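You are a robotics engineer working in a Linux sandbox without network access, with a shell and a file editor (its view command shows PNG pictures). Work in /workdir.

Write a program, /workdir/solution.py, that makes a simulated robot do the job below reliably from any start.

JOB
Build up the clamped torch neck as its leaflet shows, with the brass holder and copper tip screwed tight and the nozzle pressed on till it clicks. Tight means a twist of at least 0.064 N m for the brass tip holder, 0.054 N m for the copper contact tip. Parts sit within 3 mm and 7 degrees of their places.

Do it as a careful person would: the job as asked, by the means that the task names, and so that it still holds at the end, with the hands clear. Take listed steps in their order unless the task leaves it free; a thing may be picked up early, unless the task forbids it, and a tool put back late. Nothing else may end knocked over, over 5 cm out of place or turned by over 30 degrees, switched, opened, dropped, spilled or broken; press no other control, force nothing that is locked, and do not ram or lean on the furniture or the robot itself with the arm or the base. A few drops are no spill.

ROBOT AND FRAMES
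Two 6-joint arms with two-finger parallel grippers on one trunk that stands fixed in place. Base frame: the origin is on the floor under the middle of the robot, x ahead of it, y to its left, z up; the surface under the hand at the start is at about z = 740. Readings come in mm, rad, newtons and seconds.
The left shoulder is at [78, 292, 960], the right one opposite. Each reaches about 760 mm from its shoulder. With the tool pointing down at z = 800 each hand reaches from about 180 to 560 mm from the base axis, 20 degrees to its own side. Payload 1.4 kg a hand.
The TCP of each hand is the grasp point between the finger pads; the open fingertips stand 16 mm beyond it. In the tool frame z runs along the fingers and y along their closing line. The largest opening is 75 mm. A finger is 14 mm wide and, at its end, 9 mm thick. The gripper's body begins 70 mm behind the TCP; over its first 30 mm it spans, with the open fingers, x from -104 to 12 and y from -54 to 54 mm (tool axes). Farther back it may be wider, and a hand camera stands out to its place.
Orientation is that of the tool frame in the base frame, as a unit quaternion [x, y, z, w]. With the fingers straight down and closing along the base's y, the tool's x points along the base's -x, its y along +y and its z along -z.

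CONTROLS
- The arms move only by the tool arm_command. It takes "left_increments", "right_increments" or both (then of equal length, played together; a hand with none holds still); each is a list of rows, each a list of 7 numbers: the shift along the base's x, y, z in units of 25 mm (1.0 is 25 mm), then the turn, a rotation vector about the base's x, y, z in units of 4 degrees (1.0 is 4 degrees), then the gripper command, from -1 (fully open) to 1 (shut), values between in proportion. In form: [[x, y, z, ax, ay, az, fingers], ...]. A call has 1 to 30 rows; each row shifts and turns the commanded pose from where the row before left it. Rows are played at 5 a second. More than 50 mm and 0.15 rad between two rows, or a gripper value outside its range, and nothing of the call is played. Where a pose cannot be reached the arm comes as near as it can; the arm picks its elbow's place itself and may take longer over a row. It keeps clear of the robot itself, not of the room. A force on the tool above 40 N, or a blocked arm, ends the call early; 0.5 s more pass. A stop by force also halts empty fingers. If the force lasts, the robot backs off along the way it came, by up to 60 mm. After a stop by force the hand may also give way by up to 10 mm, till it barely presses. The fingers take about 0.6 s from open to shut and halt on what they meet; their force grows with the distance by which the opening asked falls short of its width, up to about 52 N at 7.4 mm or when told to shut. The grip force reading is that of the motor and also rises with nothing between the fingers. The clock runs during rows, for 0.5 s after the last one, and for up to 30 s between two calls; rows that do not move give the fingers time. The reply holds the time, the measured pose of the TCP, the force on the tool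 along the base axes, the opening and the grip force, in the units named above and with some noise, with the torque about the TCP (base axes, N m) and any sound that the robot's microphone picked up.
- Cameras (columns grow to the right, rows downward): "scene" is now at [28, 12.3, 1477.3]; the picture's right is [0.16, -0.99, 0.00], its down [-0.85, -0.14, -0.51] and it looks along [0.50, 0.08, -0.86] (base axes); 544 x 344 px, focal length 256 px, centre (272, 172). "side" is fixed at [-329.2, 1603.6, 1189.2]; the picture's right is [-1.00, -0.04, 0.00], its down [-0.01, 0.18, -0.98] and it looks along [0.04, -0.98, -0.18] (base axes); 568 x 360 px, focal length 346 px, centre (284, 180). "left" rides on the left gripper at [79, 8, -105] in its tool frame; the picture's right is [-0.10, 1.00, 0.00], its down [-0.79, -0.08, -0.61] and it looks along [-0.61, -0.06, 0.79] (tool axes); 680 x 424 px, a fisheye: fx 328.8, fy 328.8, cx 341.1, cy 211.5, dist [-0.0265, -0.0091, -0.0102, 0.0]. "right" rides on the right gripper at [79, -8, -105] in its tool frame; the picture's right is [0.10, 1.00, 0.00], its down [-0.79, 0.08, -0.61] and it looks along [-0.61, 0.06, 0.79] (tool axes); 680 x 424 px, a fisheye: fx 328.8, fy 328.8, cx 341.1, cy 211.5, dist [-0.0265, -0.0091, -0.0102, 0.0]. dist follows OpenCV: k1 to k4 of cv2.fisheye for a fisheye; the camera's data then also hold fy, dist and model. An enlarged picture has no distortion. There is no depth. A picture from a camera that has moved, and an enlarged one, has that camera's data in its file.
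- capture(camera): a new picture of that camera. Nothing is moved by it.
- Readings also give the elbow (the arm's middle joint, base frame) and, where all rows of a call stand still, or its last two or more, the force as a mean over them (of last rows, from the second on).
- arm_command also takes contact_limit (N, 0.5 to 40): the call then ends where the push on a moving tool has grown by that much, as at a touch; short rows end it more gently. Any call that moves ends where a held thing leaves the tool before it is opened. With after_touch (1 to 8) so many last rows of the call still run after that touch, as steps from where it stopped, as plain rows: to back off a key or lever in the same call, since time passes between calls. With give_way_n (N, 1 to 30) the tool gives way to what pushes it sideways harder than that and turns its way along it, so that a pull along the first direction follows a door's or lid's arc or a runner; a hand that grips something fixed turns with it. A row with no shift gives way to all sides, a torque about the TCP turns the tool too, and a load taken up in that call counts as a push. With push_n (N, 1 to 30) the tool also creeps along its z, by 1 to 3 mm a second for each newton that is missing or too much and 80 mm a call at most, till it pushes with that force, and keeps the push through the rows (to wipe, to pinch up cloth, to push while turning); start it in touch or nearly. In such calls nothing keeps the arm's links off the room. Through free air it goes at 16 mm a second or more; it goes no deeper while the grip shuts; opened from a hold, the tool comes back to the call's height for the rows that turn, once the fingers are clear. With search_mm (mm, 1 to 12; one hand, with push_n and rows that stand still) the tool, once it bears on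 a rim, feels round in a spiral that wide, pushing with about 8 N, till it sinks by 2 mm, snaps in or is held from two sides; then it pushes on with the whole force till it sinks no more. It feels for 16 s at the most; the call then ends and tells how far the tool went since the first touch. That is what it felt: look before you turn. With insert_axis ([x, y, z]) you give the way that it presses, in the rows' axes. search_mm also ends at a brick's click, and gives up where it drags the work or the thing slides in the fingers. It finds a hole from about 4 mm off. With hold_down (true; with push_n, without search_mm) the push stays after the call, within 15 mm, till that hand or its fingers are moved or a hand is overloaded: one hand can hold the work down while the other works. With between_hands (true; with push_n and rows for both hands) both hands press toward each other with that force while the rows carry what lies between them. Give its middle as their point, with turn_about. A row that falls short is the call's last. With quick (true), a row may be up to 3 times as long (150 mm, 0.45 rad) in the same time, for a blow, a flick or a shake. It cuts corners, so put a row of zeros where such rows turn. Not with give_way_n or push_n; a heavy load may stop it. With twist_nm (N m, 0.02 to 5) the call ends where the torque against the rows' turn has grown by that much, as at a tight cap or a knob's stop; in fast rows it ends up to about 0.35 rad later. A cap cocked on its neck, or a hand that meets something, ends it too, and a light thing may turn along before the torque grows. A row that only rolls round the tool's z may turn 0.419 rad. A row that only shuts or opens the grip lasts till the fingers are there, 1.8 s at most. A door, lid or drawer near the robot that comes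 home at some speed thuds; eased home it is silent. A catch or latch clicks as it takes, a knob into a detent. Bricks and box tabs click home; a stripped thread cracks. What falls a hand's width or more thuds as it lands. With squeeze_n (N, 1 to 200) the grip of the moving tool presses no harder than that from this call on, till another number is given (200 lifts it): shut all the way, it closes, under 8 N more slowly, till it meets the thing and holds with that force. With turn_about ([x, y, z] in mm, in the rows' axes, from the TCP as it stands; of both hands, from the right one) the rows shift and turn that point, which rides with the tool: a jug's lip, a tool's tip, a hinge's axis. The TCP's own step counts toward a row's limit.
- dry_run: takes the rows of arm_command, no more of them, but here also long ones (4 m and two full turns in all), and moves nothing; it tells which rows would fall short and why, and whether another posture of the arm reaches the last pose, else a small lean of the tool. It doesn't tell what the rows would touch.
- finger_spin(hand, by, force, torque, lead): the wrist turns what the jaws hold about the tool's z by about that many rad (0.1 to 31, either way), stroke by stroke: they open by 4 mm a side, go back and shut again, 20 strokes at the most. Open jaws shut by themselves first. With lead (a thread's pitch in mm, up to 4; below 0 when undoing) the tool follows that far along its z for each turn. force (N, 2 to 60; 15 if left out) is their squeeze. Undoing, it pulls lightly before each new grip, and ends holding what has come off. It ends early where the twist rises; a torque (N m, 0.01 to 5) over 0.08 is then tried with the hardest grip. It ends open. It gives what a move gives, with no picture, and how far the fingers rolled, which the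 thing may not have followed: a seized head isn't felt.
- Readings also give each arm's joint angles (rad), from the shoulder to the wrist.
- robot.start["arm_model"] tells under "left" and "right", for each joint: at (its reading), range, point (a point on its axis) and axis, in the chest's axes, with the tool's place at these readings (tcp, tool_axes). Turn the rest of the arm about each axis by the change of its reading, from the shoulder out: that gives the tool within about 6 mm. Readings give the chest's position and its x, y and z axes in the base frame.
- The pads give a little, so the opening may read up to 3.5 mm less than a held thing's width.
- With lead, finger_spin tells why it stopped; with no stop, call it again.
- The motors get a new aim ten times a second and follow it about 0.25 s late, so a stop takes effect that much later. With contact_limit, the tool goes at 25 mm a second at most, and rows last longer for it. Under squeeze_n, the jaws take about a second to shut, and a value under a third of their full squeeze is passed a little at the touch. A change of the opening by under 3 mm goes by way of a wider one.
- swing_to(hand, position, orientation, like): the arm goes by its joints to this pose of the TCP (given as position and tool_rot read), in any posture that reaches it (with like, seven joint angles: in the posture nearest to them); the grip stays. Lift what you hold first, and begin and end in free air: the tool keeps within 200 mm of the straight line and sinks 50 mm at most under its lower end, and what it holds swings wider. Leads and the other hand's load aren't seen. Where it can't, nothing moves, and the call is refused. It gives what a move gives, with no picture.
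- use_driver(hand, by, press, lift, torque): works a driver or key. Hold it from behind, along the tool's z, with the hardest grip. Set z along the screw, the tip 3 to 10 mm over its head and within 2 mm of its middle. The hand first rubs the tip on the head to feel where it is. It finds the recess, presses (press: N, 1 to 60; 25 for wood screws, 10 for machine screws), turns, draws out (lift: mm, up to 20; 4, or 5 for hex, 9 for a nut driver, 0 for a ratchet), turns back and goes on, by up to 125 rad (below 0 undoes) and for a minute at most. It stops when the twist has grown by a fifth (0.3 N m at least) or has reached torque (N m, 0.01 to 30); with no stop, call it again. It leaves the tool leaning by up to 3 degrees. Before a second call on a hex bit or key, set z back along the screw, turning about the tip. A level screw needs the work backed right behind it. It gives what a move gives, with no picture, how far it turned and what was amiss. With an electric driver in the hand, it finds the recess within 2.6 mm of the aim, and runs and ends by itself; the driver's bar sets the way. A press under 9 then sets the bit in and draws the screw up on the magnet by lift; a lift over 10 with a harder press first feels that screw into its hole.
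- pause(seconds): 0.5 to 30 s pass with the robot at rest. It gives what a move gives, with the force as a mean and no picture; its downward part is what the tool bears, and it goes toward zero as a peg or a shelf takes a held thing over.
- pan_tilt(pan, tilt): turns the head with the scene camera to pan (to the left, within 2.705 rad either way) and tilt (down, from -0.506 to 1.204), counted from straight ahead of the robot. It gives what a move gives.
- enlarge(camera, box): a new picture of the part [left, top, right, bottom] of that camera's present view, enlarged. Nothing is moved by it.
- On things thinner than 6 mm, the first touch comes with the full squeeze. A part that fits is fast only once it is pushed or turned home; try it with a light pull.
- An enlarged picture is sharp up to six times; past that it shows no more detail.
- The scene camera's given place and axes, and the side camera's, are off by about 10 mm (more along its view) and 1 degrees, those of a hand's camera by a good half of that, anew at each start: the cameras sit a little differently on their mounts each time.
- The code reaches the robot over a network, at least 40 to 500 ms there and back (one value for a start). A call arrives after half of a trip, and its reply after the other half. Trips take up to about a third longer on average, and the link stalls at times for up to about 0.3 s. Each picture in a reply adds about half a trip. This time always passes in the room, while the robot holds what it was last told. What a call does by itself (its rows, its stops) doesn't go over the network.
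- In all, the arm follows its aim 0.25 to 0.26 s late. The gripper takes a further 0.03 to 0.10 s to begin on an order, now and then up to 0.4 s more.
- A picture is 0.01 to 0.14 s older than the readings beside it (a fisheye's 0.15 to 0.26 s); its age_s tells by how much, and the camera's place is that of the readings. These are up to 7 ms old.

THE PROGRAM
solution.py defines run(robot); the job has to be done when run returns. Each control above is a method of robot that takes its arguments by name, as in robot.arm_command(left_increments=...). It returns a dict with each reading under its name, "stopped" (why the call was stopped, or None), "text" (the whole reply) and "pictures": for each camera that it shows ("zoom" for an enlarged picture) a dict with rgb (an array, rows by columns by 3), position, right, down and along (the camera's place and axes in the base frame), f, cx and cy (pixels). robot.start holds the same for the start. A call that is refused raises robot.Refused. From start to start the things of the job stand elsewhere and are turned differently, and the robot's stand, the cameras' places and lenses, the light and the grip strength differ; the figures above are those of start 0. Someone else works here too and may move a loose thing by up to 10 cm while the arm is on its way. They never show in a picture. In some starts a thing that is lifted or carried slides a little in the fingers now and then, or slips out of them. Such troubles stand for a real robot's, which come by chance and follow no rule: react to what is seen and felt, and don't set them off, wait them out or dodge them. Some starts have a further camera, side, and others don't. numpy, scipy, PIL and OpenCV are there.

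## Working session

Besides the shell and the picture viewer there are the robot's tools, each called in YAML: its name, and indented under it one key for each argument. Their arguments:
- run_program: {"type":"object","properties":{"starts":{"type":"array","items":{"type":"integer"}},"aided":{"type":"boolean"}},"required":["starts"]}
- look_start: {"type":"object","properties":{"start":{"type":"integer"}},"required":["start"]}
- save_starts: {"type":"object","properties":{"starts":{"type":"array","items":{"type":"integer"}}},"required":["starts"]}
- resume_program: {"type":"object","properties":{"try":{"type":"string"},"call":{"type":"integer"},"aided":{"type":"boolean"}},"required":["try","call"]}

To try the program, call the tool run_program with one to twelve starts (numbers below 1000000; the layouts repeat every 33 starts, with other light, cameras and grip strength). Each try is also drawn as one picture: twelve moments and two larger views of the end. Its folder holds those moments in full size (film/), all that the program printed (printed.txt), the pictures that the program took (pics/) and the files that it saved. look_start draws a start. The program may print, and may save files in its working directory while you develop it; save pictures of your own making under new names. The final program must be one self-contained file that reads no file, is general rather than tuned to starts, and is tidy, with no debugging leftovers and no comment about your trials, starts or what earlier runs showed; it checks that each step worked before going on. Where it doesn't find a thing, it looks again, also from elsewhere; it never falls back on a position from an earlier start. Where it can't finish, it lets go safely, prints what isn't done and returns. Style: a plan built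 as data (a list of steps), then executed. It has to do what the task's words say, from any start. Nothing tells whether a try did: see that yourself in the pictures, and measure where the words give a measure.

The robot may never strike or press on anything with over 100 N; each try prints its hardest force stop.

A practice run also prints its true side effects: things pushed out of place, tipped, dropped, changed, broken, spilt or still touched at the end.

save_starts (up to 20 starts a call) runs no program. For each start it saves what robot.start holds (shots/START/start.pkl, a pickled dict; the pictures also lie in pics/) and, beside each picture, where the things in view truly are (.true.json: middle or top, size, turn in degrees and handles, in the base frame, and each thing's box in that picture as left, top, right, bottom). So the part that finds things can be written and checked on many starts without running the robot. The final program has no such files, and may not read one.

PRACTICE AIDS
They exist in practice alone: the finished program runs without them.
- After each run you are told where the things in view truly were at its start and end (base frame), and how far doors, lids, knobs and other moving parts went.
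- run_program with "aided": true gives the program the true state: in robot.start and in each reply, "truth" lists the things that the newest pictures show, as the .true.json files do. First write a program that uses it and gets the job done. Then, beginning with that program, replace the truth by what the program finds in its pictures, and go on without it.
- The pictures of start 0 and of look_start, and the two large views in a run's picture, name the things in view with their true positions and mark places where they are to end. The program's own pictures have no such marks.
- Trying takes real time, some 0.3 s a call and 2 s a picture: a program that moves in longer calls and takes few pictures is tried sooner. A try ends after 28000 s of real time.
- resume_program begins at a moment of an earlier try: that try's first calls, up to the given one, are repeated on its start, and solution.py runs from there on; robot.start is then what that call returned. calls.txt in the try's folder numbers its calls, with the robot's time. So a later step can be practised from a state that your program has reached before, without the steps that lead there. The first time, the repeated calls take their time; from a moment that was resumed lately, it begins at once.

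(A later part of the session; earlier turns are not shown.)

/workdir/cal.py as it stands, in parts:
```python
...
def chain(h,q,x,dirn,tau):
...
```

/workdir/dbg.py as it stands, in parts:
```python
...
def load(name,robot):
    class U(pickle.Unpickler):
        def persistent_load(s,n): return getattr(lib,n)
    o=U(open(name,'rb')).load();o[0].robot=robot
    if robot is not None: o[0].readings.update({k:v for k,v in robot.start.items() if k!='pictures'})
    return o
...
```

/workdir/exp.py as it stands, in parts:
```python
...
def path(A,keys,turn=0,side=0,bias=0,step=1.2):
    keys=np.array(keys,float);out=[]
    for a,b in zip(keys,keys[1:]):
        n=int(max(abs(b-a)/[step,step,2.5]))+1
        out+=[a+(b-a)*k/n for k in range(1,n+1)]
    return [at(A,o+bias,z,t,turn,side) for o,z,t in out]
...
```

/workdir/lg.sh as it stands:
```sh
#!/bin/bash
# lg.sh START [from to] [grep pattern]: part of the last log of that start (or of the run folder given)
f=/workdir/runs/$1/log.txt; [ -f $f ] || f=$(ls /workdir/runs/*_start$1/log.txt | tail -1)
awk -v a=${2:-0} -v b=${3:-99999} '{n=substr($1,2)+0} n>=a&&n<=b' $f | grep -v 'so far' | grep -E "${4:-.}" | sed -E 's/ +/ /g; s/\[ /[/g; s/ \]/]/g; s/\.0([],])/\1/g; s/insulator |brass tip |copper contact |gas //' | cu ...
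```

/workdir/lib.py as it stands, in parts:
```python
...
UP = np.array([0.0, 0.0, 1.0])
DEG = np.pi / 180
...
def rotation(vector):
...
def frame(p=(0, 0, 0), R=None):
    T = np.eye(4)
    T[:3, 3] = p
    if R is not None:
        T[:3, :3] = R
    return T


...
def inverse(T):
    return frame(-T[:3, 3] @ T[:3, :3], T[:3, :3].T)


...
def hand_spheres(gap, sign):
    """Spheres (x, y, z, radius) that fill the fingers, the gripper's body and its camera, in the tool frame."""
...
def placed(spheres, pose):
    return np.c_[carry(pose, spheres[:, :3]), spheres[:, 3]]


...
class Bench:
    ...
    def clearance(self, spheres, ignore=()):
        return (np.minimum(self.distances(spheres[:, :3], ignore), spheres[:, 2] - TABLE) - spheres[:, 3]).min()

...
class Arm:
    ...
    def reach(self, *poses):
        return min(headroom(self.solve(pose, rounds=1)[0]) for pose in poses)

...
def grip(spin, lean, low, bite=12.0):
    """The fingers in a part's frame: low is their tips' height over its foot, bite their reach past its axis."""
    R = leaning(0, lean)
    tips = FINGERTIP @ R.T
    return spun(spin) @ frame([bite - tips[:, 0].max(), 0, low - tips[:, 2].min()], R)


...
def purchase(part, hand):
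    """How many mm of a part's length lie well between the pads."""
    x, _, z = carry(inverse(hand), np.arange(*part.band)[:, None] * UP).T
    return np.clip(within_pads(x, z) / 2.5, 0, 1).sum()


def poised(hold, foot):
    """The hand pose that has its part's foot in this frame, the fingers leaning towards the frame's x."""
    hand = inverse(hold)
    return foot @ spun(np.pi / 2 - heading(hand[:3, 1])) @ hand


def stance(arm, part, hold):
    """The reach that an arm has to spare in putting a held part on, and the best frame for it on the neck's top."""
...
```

run_program:
  starts: [146,111,53,54,55,56,57,58,59,60,61,62]
  aided: true

```text
start 146: the program ran to its end; ended at 972 s after 615 calls; force stops 0; side effects: none; picture: runs/054_start146/film.png
truly, at the start (base frame, mm): insulator ring middle [575.0, 217.0, 746.0], turned 26.0 degrees; gas diffuser middle [311.0, -51.0, 752.0], turned 0.0 degrees; brass tip holder middle [498.0, -65.0, 753.0], turned 174.0 degrees; copper contact tip middle [494.0, 187.0, 757.0], turned 40.0 degrees; conical nozzle middle [379.0, 82.0, 778.0], turned 75.0 degrees; yellow control lead middle [238.0, -196.0, 745.0]; yellow plug middle [342.0, -257.0, 749.0], turned -135.0 degrees; yellow plug middle [299.0, -299.0, 749.0], turned -135.0 degrees; black power lead middle [143.0, -292.0, 746.0]; blue peg board middle [467.0, 35.0, 753.0], turned -135.0 degrees; black plug middle [246.0, -352.0, 751.0], turned -135.0 degrees; black plug middle [204.0, -395.0, 751.0], turned -135.0 degrees
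truly, at the end (base frame, mm): insulator ring middle [588.0, -57.0, 861.0], turned 41.0 degrees; gas diffuser middle [587.0, -58.0, 895.0], turned -79.0 degrees; brass tip holder middle [588.0, -57.0, 896.0], turned 176.0 degrees; copper contact tip middle [588.0, -57.0, 918.0], turned 4.0 degrees; conical nozzle middle [586.0, -58.0, 905.0], turned 71.0 degrees
The copper contact tip resists a twist of 0.134 N m.
ALL DONE real 937 s, 615 calls

start 111: the program ran to its end; ended at 1266 s after 846 calls; force stops 0; side effects: none; picture: runs/054_start111/film.png
truly, at the start (base frame, mm): insulator ring middle [578.0, 41.0, 746.0], turned -51.0 degrees; gas diffuser middle [465.0, -35.0, 752.0], turned -115.0 degrees; brass tip holder middle [336.0, -61.0, 746.0], turned -132.0 degrees; copper contact tip middle [418.0, 0.0, 757.0], turned -154.0 degrees; conical nozzle middle [313.0, 69.0, 778.0], turned -87.0 degrees; yellow plug middle [271.0, -257.0, 749.0], turned -135.0 degrees; blue peg board middle [375.0, 37.0, 753.0], turned -136.0 degrees; yellow control lead middle [168.0, -196.0, 745.0]; yellow plug middle [229.0, -299.0, 749.0], turned -135.0 degrees; black plug middle [176.0, -352.0, 751.0], turned -135.0 degrees; leaflet middle [617.0, -199.0, 873.0], turned -140.0 degrees
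truly, at the end (base frame, mm): insulator ring middle [517.0, -58.0, 861.0], turned -15.0 degrees; gas diffuser middle [516.0, -58.0, 895.0], turned -89.0 degrees; brass tip holder middle [517.0, -57.0, 896.0], turned -150.0 degrees; copper contact tip middle [517.0, -57.0, 918.0], turned -127.0 degrees; conical nozzle middle [517.0, -57.0, 905.0], turned -119.0 degrees
Trouble: the brass tip holder is upside down.
The copper contact tip resists a twist of 0.149 N m.
ALL DONE real 1185 s, 846 calls

start 53: the program ran to its end; ended at 789 s after 534 calls; force stops 0; side effects: none; picture: runs/054_start53/film.png
truly, at the start (base frame, mm): insulator ring middle [395.0, 137.0, 746.0], turned 119.0 degrees; gas diffuser middle [281.0, 442.0, 752.0], turned 164.0 degrees; brass tip holder middle [366.0, 199.0, 753.0], turned 180.0 degrees; copper contact tip middle [308.0, 244.0, 757.0], turned 26.0 degrees; conical nozzle middle [367.0, 361.0, 778.0], turned -120.0 degrees; blue peg board middle [354.0, 291.0, 753.0], turned -45.0 degrees; black power lead middle [681.0, -33.0, 746.0]; yellow control lead middle [585.0, 62.0, 745.0]
truly, at the end (base frame, mm): insulator ring middle [446.0, 411.0, 861.0], turned 138.0 degrees; gas diffuser middle [446.0, 411.0, 895.0], turned 93.0 degrees; brass tip holder middle [446.0, 411.0, 896.0], turned 168.0 degrees; copper contact tip middle [446.0, 411.0, 918.0], turned -14.0 degrees; conical nozzle middle [445.0, 411.0, 905.0], turned -42.0 degrees
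The copper contact tip resists a twist of 0.176 N m.
ALL DONE real 747 s, 534 calls

start 54: the program ran to its end; ended at 770 s after 530 calls; force stops 0; side effects: none; picture: runs/054_start54/film.png
truly, at the start (base frame, mm): insulator ring middle [447.0, 204.0, 754.0], turned 5.0 degrees; gas diffuser middle [406.0, -48.0, 764.0], turned -67.0 degrees; brass tip holder middle [489.0, 62.0, 753.0], turned 5.0 degrees; copper contact tip middle [379.0, 259.0, 757.0], turned -59.0 degrees; conical nozzle middle [478.0, -79.0, 778.0], turned -75.0 degrees; yellow control lead middle [407.0, -270.0, 745.0]; black power lead middle [408.0, -405.0, 746.0]; yellow plug middle [523.0, -300.0, 749.0], turned -90.0 degrees; yellow plug middle [523.0, -240.0, 749.0], turned -90.0 degrees; black plug middle [523.0, -375.0, 751.0], turned -90.0 degrees; black plug middle [523.0, -435.0, 751.0], turned -90.0 degrees; red plug middle [523.0, -510.0, 748.0], turned -90.0 degrees; blue peg board middle [408.0, 52.0, 753.0], turned -94.0 degrees
truly, at the end (base frame, mm): insulator ring middle [557.0, 75.0, 861.0], turned -41.0 degrees; gas diffuser middle [557.0, 74.0, 895.0], turned -89.0 degrees; brass tip holder middle [556.0, 75.0, 896.0], turned 6.0 degrees; copper contact tip middle [556.0, 75.0, 918.0], turned -113.0 degrees; conical nozzle middle [557.0, 74.0, 905.0], turned -101.0 degrees
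The copper contact tip resists a twist of 0.108 N m.
ALL DONE real 760 s, 530 calls

start 55: the program ran to its end; ended at 937 s after 596 calls; force stops 0; side effects: none; picture: runs/054_start55/film.png
truly, at the start (base frame, mm): insulator ring middle [295.0, 32.0, 746.0], turned -60.0 degrees; gas diffuser middle [432.0, 144.0, 752.0], turned -76.0 degrees; brass tip holder middle [414.0, -85.0, 753.0], turned 50.0 degrees; copper contact tip middle [444.0, -48.0, 757.0], turned 21.0 degrees; conical nozzle middle [478.0, 66.0, 790.0], turned -61.0 degrees; yellow plug middle [271.0, -257.0, 749.0], turned -135.0 degrees; yellow control lead middle [168.0, -196.0, 745.0]; yellow plug middle [229.0, -299.0, 749.0], turned -135.0 degrees; blue peg board middle [417.0, 19.0, 753.0], turned -134.0 degrees; black plug middle [176.0, -352.0, 751.0], turned -135.0 degrees; leaflet middle [653.0, -250.0, 873.0], turned -129.0 degrees
truly, at the end (base frame, mm): insulator ring middle [517.0, -57.0, 861.0], turned 41.0 degrees; gas diffuser middle [517.0, -57.0, 895.0], turned -68.0 degrees; brass tip holder middle [517.0, -57.0, 896.0], turned 118.0 degrees; copper contact tip middle [517.0, -57.0, 918.0], turned 49.0 degrees; conical nozzle middle [517.0, -57.0, 905.0], turned -34.0 degrees
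Trouble: the insulator ring is not where it was.
The copper contact tip resists a twist of 0.146 N m.
ALL DONE real 895 s, 596 calls

start 56: the program ran to its end; ended at 862 s after 570 calls; force stops 0; side effects: none; picture: runs/054_start56/film.png
truly, at the start (base frame, mm): insulator ring middle [644.0, 81.0, 746.0], turned -5.0 degrees; gas diffuser middle [439.0, 108.0, 752.0], turned -23.0 degrees; brass tip holder middle [516.0, 182.0, 753.0], turned 63.0 degrees; copper contact tip middle [374.0, -130.0, 757.0], turned 6.0 degrees; conical nozzle middle [361.0, 30.0, 778.0], turned -121.0 degrees; yellow control lead middle [238.0, -196.0, 745.0]; yellow plug middle [342.0, -257.0, 749.0], turned -135.0 degrees; yellow plug middle [299.0, -299.0, 749.0], turned -135.0 degrees; black power lead middle [143.0, -292.0, 746.0]; blue peg board middle [467.0, 35.0, 753.0], turned -135.0 degrees; black plug middle [246.0, -352.0, 751.0], turned -135.0 degrees; black plug middle [204.0, -395.0, 751.0], turned -135.0 degrees
truly, at the end (base frame, mm): insulator ring middle [588.0, -57.0, 861.0], turned 20.0 degrees; gas diffuser middle [588.0, -57.0, 895.0], turned 5.0 degrees; brass tip holder middle [588.0, -57.0, 896.0], turned -18.0 degrees; copper contact tip middle [588.0, -57.0, 918.0], turned 74.0 degrees; conical nozzle middle [588.0, -57.0, 905.0], turned -126.0 degrees
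The copper contact tip resists a twist of 0.160 N m.
ALL DONE real 863 s, 570 calls

start 57: the program ran to its end; ended at 819 s after 565 calls; force stops 0; side effects: none; picture: runs/054_start57/film.png
truly, at the start (base frame, mm): insulator ring middle [290.0, 130.0, 753.0], turned -23.0 degrees; gas diffuser middle [455.0, 218.0, 752.0], turned 39.0 degrees; brass tip holder middle [324.0, -108.0, 753.0], turned 101.0 degrees; copper contact tip middle [416.0, 83.0, 757.0], turned 2.0 degrees; conical nozzle middle [350.0, 303.0, 778.0], turned 38.0 degrees; black plug middle [473.0, -325.0, 751.0], turned -90.0 degrees; black power lead middle [358.0, -355.0, 746.0]; yellow plug middle [473.0, -250.0, 749.0], turned -90.0 degrees; yellow control lead middle [357.0, -220.0, 745.0]; black plug middle [473.0, -385.0, 751.0], turned -90.0 degrees; yellow plug middle [473.0, -190.0, 749.0], turned -90.0 degrees; red plug middle [473.0, -460.0, 748.0], turned -90.0 degrees; blue peg board middle [321.0, 96.0, 753.0], turned -101.0 degrees
truly, at the end (base frame, mm): insulator ring middle [507.0, 125.0, 861.0], turned -133.0 degrees; gas diffuser middle [505.0, 125.0, 895.0], turned -35.0 degrees; brass tip holder middle [506.0, 125.0, 896.0], turned 129.0 degrees; copper contact tip middle [506.0, 125.0, 918.0], turned -19.0 degrees; conical nozzle middle [505.0, 126.0, 905.0], turned -30.0 degrees
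The copper contact tip resists a twist of 0.174 N m.
ALL DONE real 844 s, 565 calls

start 58: the program ran to its end; ended at 1405 s after 857 calls; force stops 0; side effects: none; picture: runs/054_start58/film.png
truly, at the start (base frame, mm): insulator ring middle [336.0, -94.0, 754.0], turned -91.0 degrees; gas diffuser middle [401.0, 70.0, 749.0], turned -28.0 degrees; brass tip holder middle [457.0, -173.0, 753.0], turned 97.0 degrees; copper contact tip middle [493.0, -190.0, 757.0], turned -112.0 degrees; conical nozzle middle [482.0, 14.0, 778.0], turned 48.0 degrees; yellow control lead middle [407.0, -370.0, 745.0]; yellow plug middle [523.0, -340.0, 749.0], turned -90.0 degrees; yellow plug middle [523.0, -400.0, 749.0], turned -90.0 degrees; blue peg board middle [382.0, -114.0, 753.0], turned -83.0 degrees; black power lead middle [408.0, -505.0, 746.0]; black plug middle [523.0, -475.0, 751.0], turned -90.0 degrees; black plug middle [523.0, -535.0, 751.0], turned -90.0 degrees; red plug middle [523.0, -610.0, 748.0], turned -90.0 degrees; leaflet middle [785.0, -66.0, 873.0], turned -95.0 degrees
truly, at the end (base frame, mm): insulator ring middle [556.0, -25.0, 861.0], turned -165.0 degrees; gas diffuser middle [556.0, -24.0, 895.0], turned 11.0 degrees; brass tip holder middle [556.0, -25.0, 896.0], turned 118.0 degrees; copper contact tip middle [556.0, -25.0, 918.0], turned -24.0 degrees; conical nozzle middle [556.0, -24.0, 905.0], turned 61.0 degrees
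Trouble: the gas diffuser is not where it was.
Trouble: the gas diffuser lies badly in the fingers.
Trouble: the gas diffuser is not where it was.
Trouble: the gas diffuser is not between the fingers.
The copper contact tip resists a twist of 0.153 N m.
ALL DONE real 1247 s, 857 calls

start 59: the program ran to its end; ended at 897 s after 580 calls; force stops 0; side effects: none; picture: runs/054_start59/film.png
truly, at the start (base frame, mm): insulator ring middle [404.0, -175.0, 752.0], turned 7.0 degrees; gas diffuser middle [450.0, -92.0, 752.0], turned 0.0 degrees; brass tip holder middle [333.0, -211.0, 753.0], turned 164.0 degrees; copper contact tip middle [430.0, 227.0, 757.0], turned 147.0 degrees; conical nozzle middle [290.0, 156.0, 778.0], turned 111.0 degrees; blue peg board middle [346.0, -97.0, 753.0], turned -77.0 degrees; yellow control lead middle [357.0, -320.0, 745.0]; yellow plug middle [473.0, -290.0, 749.0], turned -90.0 degrees; yellow plug middle [473.0, -350.0, 749.0], turned -90.0 degrees; black power lead middle [358.0, -455.0, 746.0]; black plug middle [473.0, -425.0, 751.0], turned -90.0 degrees
truly, at the end (base frame, mm): insulator ring middle [507.0, 25.0, 861.0], turned 43.0 degrees; gas diffuser middle [506.0, 25.0, 895.0], turned 22.0 degrees; brass tip holder middle [506.0, 25.0, 896.0], turned -115.0 degrees; copper contact tip middle [506.0, 25.0, 918.0], turned 116.0 degrees; conical nozzle middle [506.0, 25.0, 906.0], turned 167.0 degrees
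The copper contact tip resists a twist of 0.107 N m.
ALL DONE real 875 s, 580 calls

start 60: the program ran to its end; ended at 919 s after 614 calls; force stops 0; side effects: none; picture: runs/054_start60/film.png
truly, at the start (base frame, mm): insulator ring middle [431.0, 106.0, 746.0], turned 102.0 degrees; gas diffuser middle [605.0, 96.0, 752.0], turned 159.0 degrees; brass tip holder middle [431.0, -128.0, 753.0], turned 20.0 degrees; copper contact tip middle [479.0, -55.0, 757.0], turned -1.0 degrees; conical nozzle middle [496.0, 139.0, 778.0], turned 105.0 degrees; yellow control lead middle [238.0, -196.0, 745.0]; yellow plug middle [342.0, -257.0, 749.0], turned -135.0 degrees; yellow plug middle [299.0, -299.0, 749.0], turned -135.0 degrees; black plug middle [246.0, -352.0, 751.0], turned -135.0 degrees; blue peg board middle [467.0, 35.0, 753.0], turned -135.0 degrees; black power lead middle [143.0, -292.0, 746.0]; black plug middle [204.0, -395.0, 751.0], turned -135.0 degrees; red plug middle [151.0, -448.0, 748.0], turned -135.0 degrees
truly, at the end (base frame, mm): insulator ring middle [588.0, -57.0, 861.0], turned 130.0 degrees; gas diffuser middle [588.0, -57.0, 895.0], turned 136.0 degrees; brass tip holder middle [588.0, -57.0, 896.0], turned 55.0 degrees; copper contact tip middle [588.0, -57.0, 918.0], turned 24.0 degrees; conical nozzle middle [588.0, -58.0, 905.0], turned 100.0 degrees
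Trouble: the right hand finds no grip on the gas diffuser.
Trouble: the gas diffuser is not where it was.
The copper contact tip resists a twist of 0.105 N m.
ALL DONE real 952 s, 614 calls

start 61: the program ran to its end; ended at 993 s after 582 calls; force stops 0; side effects: none; picture: runs/054_start61/film.png
truly, at the start (base frame, mm): insulator ring middle [355.0, -8.0, 746.0], turned 160.0 degrees; gas diffuser middle [362.0, -172.0, 764.0], turned -135.0 degrees; brass tip holder middle [535.0, 216.0, 753.0], turned 50.0 degrees; copper contact tip middle [543.0, 89.0, 757.0], turned -22.0 degrees; conical nozzle middle [470.0, -83.0, 790.0], turned 50.0 degrees; yellow control lead middle [238.0, -196.0, 745.0]; yellow plug middle [342.0, -257.0, 749.0], turned -135.0 degrees; yellow plug middle [299.0, -299.0, 749.0], turned -135.0 degrees; blue peg board middle [442.0, -76.0, 753.0], turned -124.0 degrees; black plug middle [246.0, -352.0, 751.0], turned -135.0 degrees; black power lead middle [143.0, -292.0, 746.0]; black plug middle [204.0, -395.0, 751.0], turned -135.0 degrees; red plug middle [151.0, -448.0, 748.0], turned -135.0 degrees
truly, at the end (base frame, mm): insulator ring middle [588.0, -57.0, 861.0], turned 125.0 degrees; gas diffuser middle [588.0, -57.0, 895.0], turned -65.0 degrees; copper contact tip middle [588.0, -57.0, 918.0], turned -12.0 degrees; conical nozzle middle [588.0, -57.0, 905.0], turned 74.0 degrees
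The copper contact tip resists a twist of 0.152 N m.
ALL DONE real 894 s, 582 calls

start 62: the program ran to its end; ended at 772 s after 525 calls; force stops 0; side effects: none; picture: runs/054_start62/film.png
truly, at the start (base frame, mm): insulator ring middle [291.0, 27.0, 746.0], turned -61.0 degrees; gas diffuser middle [426.0, 90.0, 752.0], turned -70.0 degrees; brass tip holder middle [406.0, -150.0, 753.0], turned -45.0 degrees; copper contact tip middle [416.0, 23.0, 757.0], turned 164.0 degrees; conical nozzle middle [314.0, 127.0, 778.0], turned 90.0 degrees; blue peg board middle [361.0, 45.0, 753.0], turned -88.0 degrees; yellow control lead middle [357.0, -270.0, 745.0]; yellow plug middle [473.0, -240.0, 749.0], turned -90.0 degrees; yellow plug middle [473.0, -300.0, 749.0], turned -90.0 degrees; black power lead middle [358.0, -405.0, 746.0]
truly, at the end (base frame, mm): insulator ring middle [506.0, 75.0, 861.0], turned 6.0 degrees; gas diffuser middle [506.0, 76.0, 895.0], turned -115.0 degrees; brass tip holder middle [506.0, 75.0, 896.0], turned -56.0 degrees; copper contact tip middle [506.0, 75.0, 918.0], turned 140.0 degrees; conical nozzle middle [506.0, 75.0, 905.0], turned 154.0 degrees
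The copper contact tip resists a twist of 0.096 N m.
ALL DONE real 731 s, 525 calls
```

```bash
cd /workdir; grep -n "STEP" runs/054_start58/log.txt | tr '\n' ' '; W=210 ./lg.sh 58 0 9999 'diffuser|Trouble|shut|settled|touched|!!' | awk '{n=substr($1,2)+0} n<60||n>250' | grep -v "gas diffuser on" | head -70
```

```text
1:[0 0s] STEP 0 real 0 2:[2 9s] STEP 1 real 6 13:[12 11s] STEP 2 real 84 89:[174 282s] STEP 3 real 382 115:[217 347s] STEP 4 real 444 145:[334 546s] STEP 5 real 567 240:[558 933s] STEP 6 real 982 284:[653 1081s] STEP 7 real 1076 323:[796 1323s] STEP 8 real 1172 348:[837 1377s] STEP 9 real 1229 362:[855 1399s] STEP 10 real 1245 [12 11s] merit diffuser 0.67
[12 11s] found diffuser (array([406.14, 61.1 , 749.99]), 90) ([401, 70, 749], -28, 90, [737, 761])
[334 546s] plan diffuser l c5 l60 lo4 o14 p13 [408.74 66.55 762.16] z[-12.26 -25.77] yaw -115.4 None at [-156. 96. -133.]
[340 560s] see diffuser loose [-13.28 -8.06 2.06 -0.01 0.01 -3.63] 0.07 273 | rel [-173.45 78.59 -130.98] gap 33.4 ([341, 55, 750], -104, 90, [739, 761])
[341 560s] Trouble: the diffuser is not where it was.
[359 581s] merit diffuser 0.72
[359 581s] found diffuser (array([346.53, 46.9 , 749.97]), 91) ([341, 55, 750], -104, 90, [739, 761])
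[363 611s] merit diffuser 0.82
[363 611s] plan diffuser r c7 l68 lo4 o14 p14 [337.8 54.48 762.73] z[16.81 -19.08] yaw -9.9 None at [-221. 84. -132.]
[370 636s] see diffuser loose [6.96 -1.55 3.64 0.21 0.82 1.47] 0.93 268 | rel [-201.45 81.69 -128.74] gap 33.8 ([341, 55, 750], -104, 90, [739, 761])
[370 636s] plan diffuser r c7 l68 lo4 o14 p14 [337.67 54.4 762.08] z[17.36 -18.67] yaw -8.5 None at [-221. 84. -133.]
[374 641s] see diffuser loose [-0.63 0.42 -0.24 0.07 0.28 0.26] 0.69 304 | rel [-208.96 83.96 -133.24] gap 33.8 ([341, 55, 750], -104, 90, [739, 761])
[380 654s] settled [0.59 0.14 1.46] F [0.4 4.8 3.8]
[383 657s] touched [1.18 -0.13 1.46] F [-0.2 -3.2 1.9]
[384 659s] shut gap 18.2 57.3 miss [2.11 -0.37 1.42] F [-0.9 -2.6 1.9]
[387 662s] see diffuser held [-1.37 0.04 -1.63 0.02 0.09 2.13] 0.87 223 | rel [-209.69 83.14 -104.88] gap 18.2 ([339, 55, 778], -104, 90, [766, 789])
[387 662s] Trouble: the diffuser lies badly in the fingers.
[393 672s] see diffuser held [-0.42 0.12 -0.14 0.1 0. -0.19] 0.91 223 | rel [-104.13 -158.56 -98.39] gap 18.2 ([452, -171, 782], -178, 91, [768, 796])
[396 676s] settled [0.75 0.19 0.12] F [-0.7 -1.7 -0.2]
[406 686s] touched [0.12 -2.66 3.51] F [-0.5 -0.3 -2.1]
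[409 690s] plan diffuser r c5 l60 lo4 o10 p13 [459.45 -191.29 762.16] z[-0. 28.65] yaw 90.0 None at [-100. -150. -133.]
[414 702s] see diffuser loose [1.62 -8.99 5.15 0.02 0. 0.67] 0.21 168 | rel [-100.09 -169.84 -127.85] gap 30.0 ([503, -173, 750], -180, 90, [736, 764])
[415 702s] Trouble: the diffuser is not where it was.
[433 722s] merit diffuser 0.86
[433 722s] found diffuser (array([506.21, -183.68, 749.93]), 90) ([503, -173, 750], -180, 90, [736, 764])
[433 722s] plan diffuser r c25 l76 lo18 o7 p4 [502.95 -166.98 761.98] z[14.4 -14.01] yaw -93.7 None at [-53. -148. -133.]
[437 750s] see diffuser loose [2.16 -2.31 0.55 -0.37 0. -0.12] 0.81 253 | rel [-52.78 -161.6 -132.48] gap 27.2 ([503, -173, 750], -180, 90, [736, 764])
[437 750s] plan diffuser r c26 l76 lo18 o7 p4 [502.99 -167.01 762.11] z[14.37 -13.88] yaw -93.8 None at [-53. -148. -133.]
[441 756s] see diffuser loose [-0.42 -0.34 0.2 -0.71 0. 0.02] 0.74 241 | rel [-55.39 -159.64 -132.8] gap 27.2 ([503, -173, 750], -180, 90, [736, 764])
[447 765s] settled [2.97 1.52 2.85] F [-6.8 -0.9 7.4]
[452 770s] touched [3.69 2.01 1.54] F [-5.8 -0.6 7.6]
[453 772s] shut gap 0.0 43.2 miss [2.82 2.74 0.94] F [-6.9 -2. 8.7]
[454 774s] Trouble: the diffuser is not between the fingers.
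[472 784s] merit diffuser 0.81
[472 784s] found diffuser (array([508.11, -193.22, 749.99]), 90) ([506, -182, 749], 137, 90, [736, 763])
[472 784s] plan diffuser r c1 l120 lo4 o14 p13 [501.35 -200.53 759.33] z[19.52 21.11] yaw -132.8 RELAY [430.2 54.98 750.] z[57.3 0.] yaw 0.0 at [-51. -157. -133.]
[476 817s] see diffuser loose [0.13 -2.39 -0.88 -0.47 0.45 -1.02] 0.88 292 | rel [-61.07 -168.04 -133.91] gap 34.4 ([506, -182, 749], 137, 90, [736, 763])
[476 817s] plan diffuser r c1 l120 lo4 o14 p13 [501.23 -200.4 759.36] z[19.82 20.69] yaw -133.8 RELAY [430.2 54.98 750.] z[57.3 0.] yaw 0.0 at [-51. -157. -133.]
[480 825s] see diffuser loose [-0.27 -0.44 -0.17 -0.4 0.38 -0.09] 0.91 299 | rel [-61.63 -165.94 -133.17] gap 34.4 ([506, -182, 749], 137, 90, [736, 763])
[482 828s] settled [0.29 0.08 0.73] F [-2.1 -1. 0.3]
[483 830s] shut gap 17.8 56.5 miss [0.06 -0.33 0.05] F [-1.4 0.1 2.1]
[486 833s] see diffuser held [0.06 0.16 0.29 -0.51 0.49 0.03] 0.97 223 | rel [-61.78 -164.85 -99.55] gap 17.8 ([505, -183, 782], 137, 90, [768, 796])
[490 842s] see diffuser held [-0.13 -0.01 0.1 0. 0.02 0.04] 0.98 223 | rel [-130.95 89.78 -98.73] gap 17.8 ([436, 65, 783], 91, 89, [769, 797])
[494 847s] settled [-0.62 0.15 -0.97] F [1.8 3.3 -0.4]
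[505 858s] touched [1.35 0.76 1.07] F [-2.2 -3. 0.8]
[508 862s] plan diffuser l c10 l76 lo4 o14 p14 [444.86 58.23 762.11] z[-13.86 -14.39] yaw 176.3 None at [-120. 90. -133.]
[515 878s] see diffuser loose [2.3 -1.17 2.5 -0. 0.81 0.1] 0.87 308 | rel [-128.66 90.2 -130.5] gap 33.8 ([440, 65, 749], 91, 90, [736, 763])
[515 878s] plan diffuser l c10 l76 lo4 o14 p14 [444.85 58.23 762.11] z[-13.84 -14.41] yaw 176.4 None at [-120. 90. -133.]
[519 883s] see diffuser loose [-0.09 -0.21 0.19 -0. 0.88 -0.04] 0.85 311 | rel [-131.05 91.14 -132.81] gap 33.8 ([440, 65, 749], 91, 90, [736, 763])
[524 889s] settled [0.08 -0.57 1.23] F [-5. 1.5 2.7]
[528 893s] touched [-0.01 -1.19 1.02] F [5.2 -2.3 3.6]
[529 895s] shut gap 18.2 57.3 miss [-0.34 0.58 0.05] F [4. -1.2 2.5]
[532 898s] see diffuser held [0.48 -0.1 0.58 -0. 0.86 -0.25] 0.85 233 | rel [-131.08 90.76 -101.88] gap 18.2 ([440, 65, 780], 91, 90, [766, 794])
[538 908s] see diffuser held [-0.31 0.35 -0.17 -0.13 -0.05 0.] 0.94 233 | rel [-1.67 2.96 49.9] gap 18.2 ([554, -22, 945], 12, 180, [933, 957])
[542 912s] see diffuser held [0.02 -0.04 0.02 -0.01 0.01 0.] 0.97 233 | rel [-0.38 -0.78 36.86] gap 18.2 ([556, -26, 932], 12, 180, [920, 944])
[547 916s] see diffuser held [0.03 -0.04 0.02 -0. 0. -0.02] 0.97 233 | rel [-0.48 1.81 33.99] gap 18.2 ([553, -21, 929], 12, 165, [914, 944])
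[552 927s] see diffuser held [-0. -0.04 -0.02 0.02 0.1 -0.] 0.88 145 | rel [-0.87 -2.09 1.61] gap 18.2 ([557, -25, 897], 11, 180, [885, 909])
[558 933s] see diffuser on [-0.95 1.62 -0.26 -0.22 -0.14 -0.] 0.81 221 | rel [-0.95 1.62 -0.26] gap 34.2 ([556, -25, 895], 11, 180, [883, 907])
[579 984s] settled [-0.77 -0.01 0.42] F [0.9 1. 7.6]
[583 989s] touched [-0.64 -0.17 0.72] F [1.7 0.8 5.6]
[584 990s] shut gap 32.6 57.1 miss [-2.02 -1.34 0.8] F [-3.1 -1.4 4.7]
[595 1008s] settled [-0.31 -0.46 0.68] F [-6.5 -7.3 0.8]
[604 1017s] touched [-0.2 0.93 4.05] F [-1. -0.9 0.7]
[620 1043s] settled [-0.75 -0.05 0.41] F [-1.8 0.9 1.]
[624 1048s] touched [-0.61 0.5 0.12] F [2.8 -1. 2.5]
[625 1049s] shut gap 8.5 57.0 miss [-1.01 0.4 0.68] F [0.3 -0.3 0.]
[808 1340s] settled [0.1 0.06 -0.27] F [-1.8 -2. 0.]
[809 1341s] shut gap 25.9 56.4 miss [0.43 0.02 0.06] F [0.3 -0.1 0.6]
[841 1383s] shut gap 25.9 56.8 miss [0.56 -0.47 2.41] F [1.3 0.2 1.9]
[847 1389s] !! arm_command heard: snap
```

```bash
cd /workdir; W=210 ./lg.sh 60 0 9999 'diffuser|Trouble|!!' | head -24
```

```text
[21 12s] merit diffuser 0.92
[21 12s] found diffuser (array([590.67, 104.64, 752.]), 1) ([605, 96, 752], 159, 0, [740, 764])
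[252 365s] plan diffuser r c6 l45 lo4 o14 p17 [585.89 99.84 760.33] z[28.34 28.42] yaw -135.1 None at [-97. 121. -131.]
[256 373s] see diffuser loose [12.15 -10.39 2.96 -0.1 0.45 -0.] 0.31 265 | rel [28.61 143.72 -140.04] gap 33.7 ([656, 149, 752], 156, 0, [740, 764])
[257 373s] plan diffuser None None at [-97. 121. -131.]
[257 373s] Trouble: the right hand finds no grip on the diffuser.
[260 395s] plan diffuser l c2 l45 lo4 o14 p14 [589.93 107.39 760.26] z[10.5 -39.13] yaw 105.0 None at [-97. 121. -131.]
[294 447s] see diffuser loose [11.43 -2.95 22.77 7.59 -3.06 -0.27] 0.47 235 | rel [27.98 151.22 -120.23] gap 33.9 ([656, 149, 752], 156, 0, [740, 764])
[295 447s] Trouble: the diffuser is not where it was.
[321 465s] merit diffuser 0.93
[321 465s] found diffuser (array([641.3 , 158.23, 752.08]), 1) ([656, 149, 752], 156, 0, [740, 764])
[321 465s] plan diffuser l c12 l52 lo18 o14 p3 [634.03 160.35 773.49] z[43.35 -11.89] yaw 165.5 None at [-98. 195. -131.]
[325 492s] see diffuser loose [2.95 -4.23 -1.94 0.75 -0.35 -0.] 0.88 306 | rel [70.04 203.47 -144.85] gap 33.8 ([656, 149, 752], 156, 0, [740, 764])
[325 492s] plan diffuser l c12 l52 lo18 o14 p3 [633.87 160.22 773.37] z[43.61 -11.69] yaw 165.0 None at [-98. 195. -131.]
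[329 498s] see diffuser loose [-0.36 -0.18 0.38 0.49 0.03 0.] 0.86 300 | rel [66.81 207.59 -142.62] gap 33.8 ([656, 149, 752], 156, 0, [740, 764])
[338 509s] see diffuser held [0.43 0.39 -0.28 1.02 -0.02 -0.] 0.90 235 | rel [66.96 208.43 -109.71] gap 18.1 ([656, 150, 784], 156, 1, [772, 797])
[343 515s] see diffuser held [0.02 0.08 0.04 0.01 0.1 0.] 0.92 235 | rel [-0.71 0.35 49.18] gap 18.1 ([587, -57, 944], 137, 0, [932, 956])
[347 519s] see diffuser held [-0. -0.02 -0. -0.02 0.02 0.] 0.89 232 | rel [0.09 0.28 34.74] gap 17.8 ([588, -57, 930], 137, 0, [918, 942])
[352 524s] see diffuser held [0.04 -0.03 0. -0.08 -0.14 0.03] 0.94 233 | rel [-2.31 2.15 33.72] gap 17.8 ([583, -54, 928], 136, 15, [914, 943])
[357 535s] see diffuser held [-0.03 -0.13 -0.28 0.08 0.25 -0.] 0.81 187 | rel [-0.88 -0.4 0.63] gap 17.8 ([587, -58, 896], 136, 0, [884, 908])
[363 540s] see diffuser on [0. -0.59 0.03 -0.04 -0.06 -0.] 0.83 257 | rel [0. -0.59 0.03] gap 33.6 ([587, -58, 895], 136, 0, [883, 907])
[604 902s] !! arm_command heard: snap
```

```bash
cd /workdir; cat > /tmp/a.py <<'E'
import sys;sys.path.insert(0,'/workdir')
from dbg import *
link,job,n=load('runs/054_start58/step6.pkl',None);b=job.bench;part=b.parts[4];part.mounted=False;part.pose=None
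for arm in job.arms:
  arm.shift=np.zeros(3)
  print(arm.side,np.hypot(*(b.top-arm.chain.shoulder)[:2]))
  for lean in (45,60,68,76):
    out=[]
    for low,bite in ((4,12),(4,8),(4,4.2),(2,3),(6,3)):
        hold=inverse(grip(0,lean*DEG,low,bite));r,base=stance(arm,part,hold)
        steep=rotation([0,-15*DEG,0]);feet=[frame((b.summit+20)*UP),frame(part.mouth*UP,steep),frame(part.loose*UP)]
        hands=[poised(hold,base@f) for f in feet];body=hand_spheres(30,arm.chain.sign)[64:]
        out.append('%.2f r%.2f c%.0f p%.0f'%(r,arm.reach(*hands),min(b.clearance(placed(body,h)) for h in hands),purchase(part,inverse(hold))))
    print(lean,out)
E
python /tmp/a.py; cat src/d_kinematics.py | sed -n 1,60p
```

```text
right 566.2622871895694
45 ['0.25 r0.41 c34 p14', '0.25 r0.42 c37 p17', '0.25 r0.44 c40 p13', '0.25 r0.44 c39 p14', '0.25 r0.44 c42 p10']
60 ['0.25 r0.62 c35 p15', '0.25 r0.63 c39 p17', '0.25 r0.64 c42 p13', '0.25 r0.64 c42 p9', '0.25 r0.64 c43 p8']
68 ['0.25 r0.58 c36 p15', '0.25 r0.57 c40 p17', '0.25 r0.56 c43 p14', '0.25 r0.55 c43 p8', '0.25 r0.56 c44 p8']
76 ['0.25 r0.31 c37 p16', '0.25 r0.30 c41 p17', '0.25 r0.28 c44 p14', '0.25 r0.27 c44 p9', '0.25 r0.28 c45 p9']
left 603.5842545826621
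45 ['0.25 r0.32 c34 p14', '0.25 r0.34 c37 p17', '0.25 r0.35 c40 p13', '0.25 r0.36 c39 p14', '0.25 r0.36 c42 p10']
60 ['0.25 r0.56 c35 p15', '0.25 r0.57 c39 p17', '0.25 r0.58 c42 p13', '0.25 r0.58 c42 p9', '0.25 r0.58 c43 p8']
68 ['0.25 r0.62 c27 p15', '0.25 r0.61 c29 p17', '0.25 r0.59 c31 p14', '0.25 r0.59 c30 p8', '0.25 r0.60 c33 p8']
76 ['0.24 r0.37 c21 p16', '0.24 r0.35 c23 p17', '0.24 r0.34 c25 p14', '0.24 r0.33 c25 p9', '0.24 r0.34 c27 p9']


# ---------------------------------------------------------------- the arms' kinematics

LIMITS = np.array([[-2.583, 3.019], [-1.535, 2.059], [0.035, 3.054], [-1.535, 1.535], [0.035, 3.106], [-2.059, 2.059]])
LINKS = np.array([[20, 0, 0], [0, 0, 264], [245, 0, 60], [0, 0, -74], [0, 0, 0], [-44, 0, -166.3]])
HOME = np.array([0, 0, 90, 90, 90, 0]) * DEG
STRAIGHT_ELBOW = np.arctan2(60, 245)
FINGERS_DOWN = np.diag([-1.0, 1.0, -1.0])
SHOULDER_PLAY = 0.12 * DEG
STIFFNESS = np.array([360e3, 360e3, 360e3, 18e3, 11e3, 9e3])    # N mm for a radian


def leaning(yaw, lean):
    """Fingers pointing down and, by lean, towards the heading yaw; the closing line is level."""
    return rotation(yaw * UP) @ rotation([0, -lean, 0]) @ FINGERS_DOWN


class Chain:
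    """One arm's links, each with a small unknown shift and turn that is learnt from looks at the neck."""

    def __init__(self, side):
        self.sign = 1 if side == "right" else -1
        self.shoulder = np.array([60, -300.0 * self.sign, 960])
        self.axes = np.array([[0, 0, 1], [0, 1, 0], [0, 1, 0], [0, 1, 0], [-1, 0, 0], [0, 0, -1]], float)
        self.axes[[0, 4, 5]] *= self.sign
        self.errors = np.zeros((7, 6))
        self.doubt = np.tile([5, 5, 5, 0.5 * DEG, 0.5 * DEG, 0.5 * DEG], (7, 1))
        self.doubt[:6, 3:] += 2.5 * DEG * abs(self.axes)
        self.doubt[0, :3], self.doubt[6] = 20, [8, 8, 8, DEG, DEG, DEG]

    def frames(self, q, errors=None):
        """The frame before each joint, and last the tool frame."""
        p, R, frames = self.shoulder, np.eye(3), []
        for k in range(7):
            if errors is not None:
                p, R = p + R @ errors[k, :3], R @ rotation(errors[k, 3:])
            frames.append(frame(p, R if k < 6 else R @ FINGERS_DOWN))
            if k < 6:
                R = R @ rotation(self.axes[k] * (q[k] - HOME[k]))
                p = p + R @ LINKS[k]
        return frames

    def correction(self, q, slack=0.0):
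        """What takes a pose as the motors read it to where it truly is."""
        true_q = q - [SHOULDER_PLAY * slack, 0, 0, 0, 0, 0]
        return self.frames(true_q, self.errors)[6] @ inverse(self.frames(q)[6])

    def slopes(self, q, point):
        """How a pose at point, riding on the tool, moves with each link error."""
        frames, columns = self.frames(q, self.errors), []
        frames[6] = frames[6] @ frame(R=FINGERS_DOWN)
        for T in frames:
            R = T[:3, :3]
            columns.append(np.block([[R, np.cross(R.T, point - T[:3, 3]).T], [np.zeros((3, 3)), R]]))
        return np.hstack(columns)

    def give(self, q, force):
        """How far the joints yield to a force on the tool."""
        *frames, tool = self.frames(q)
```

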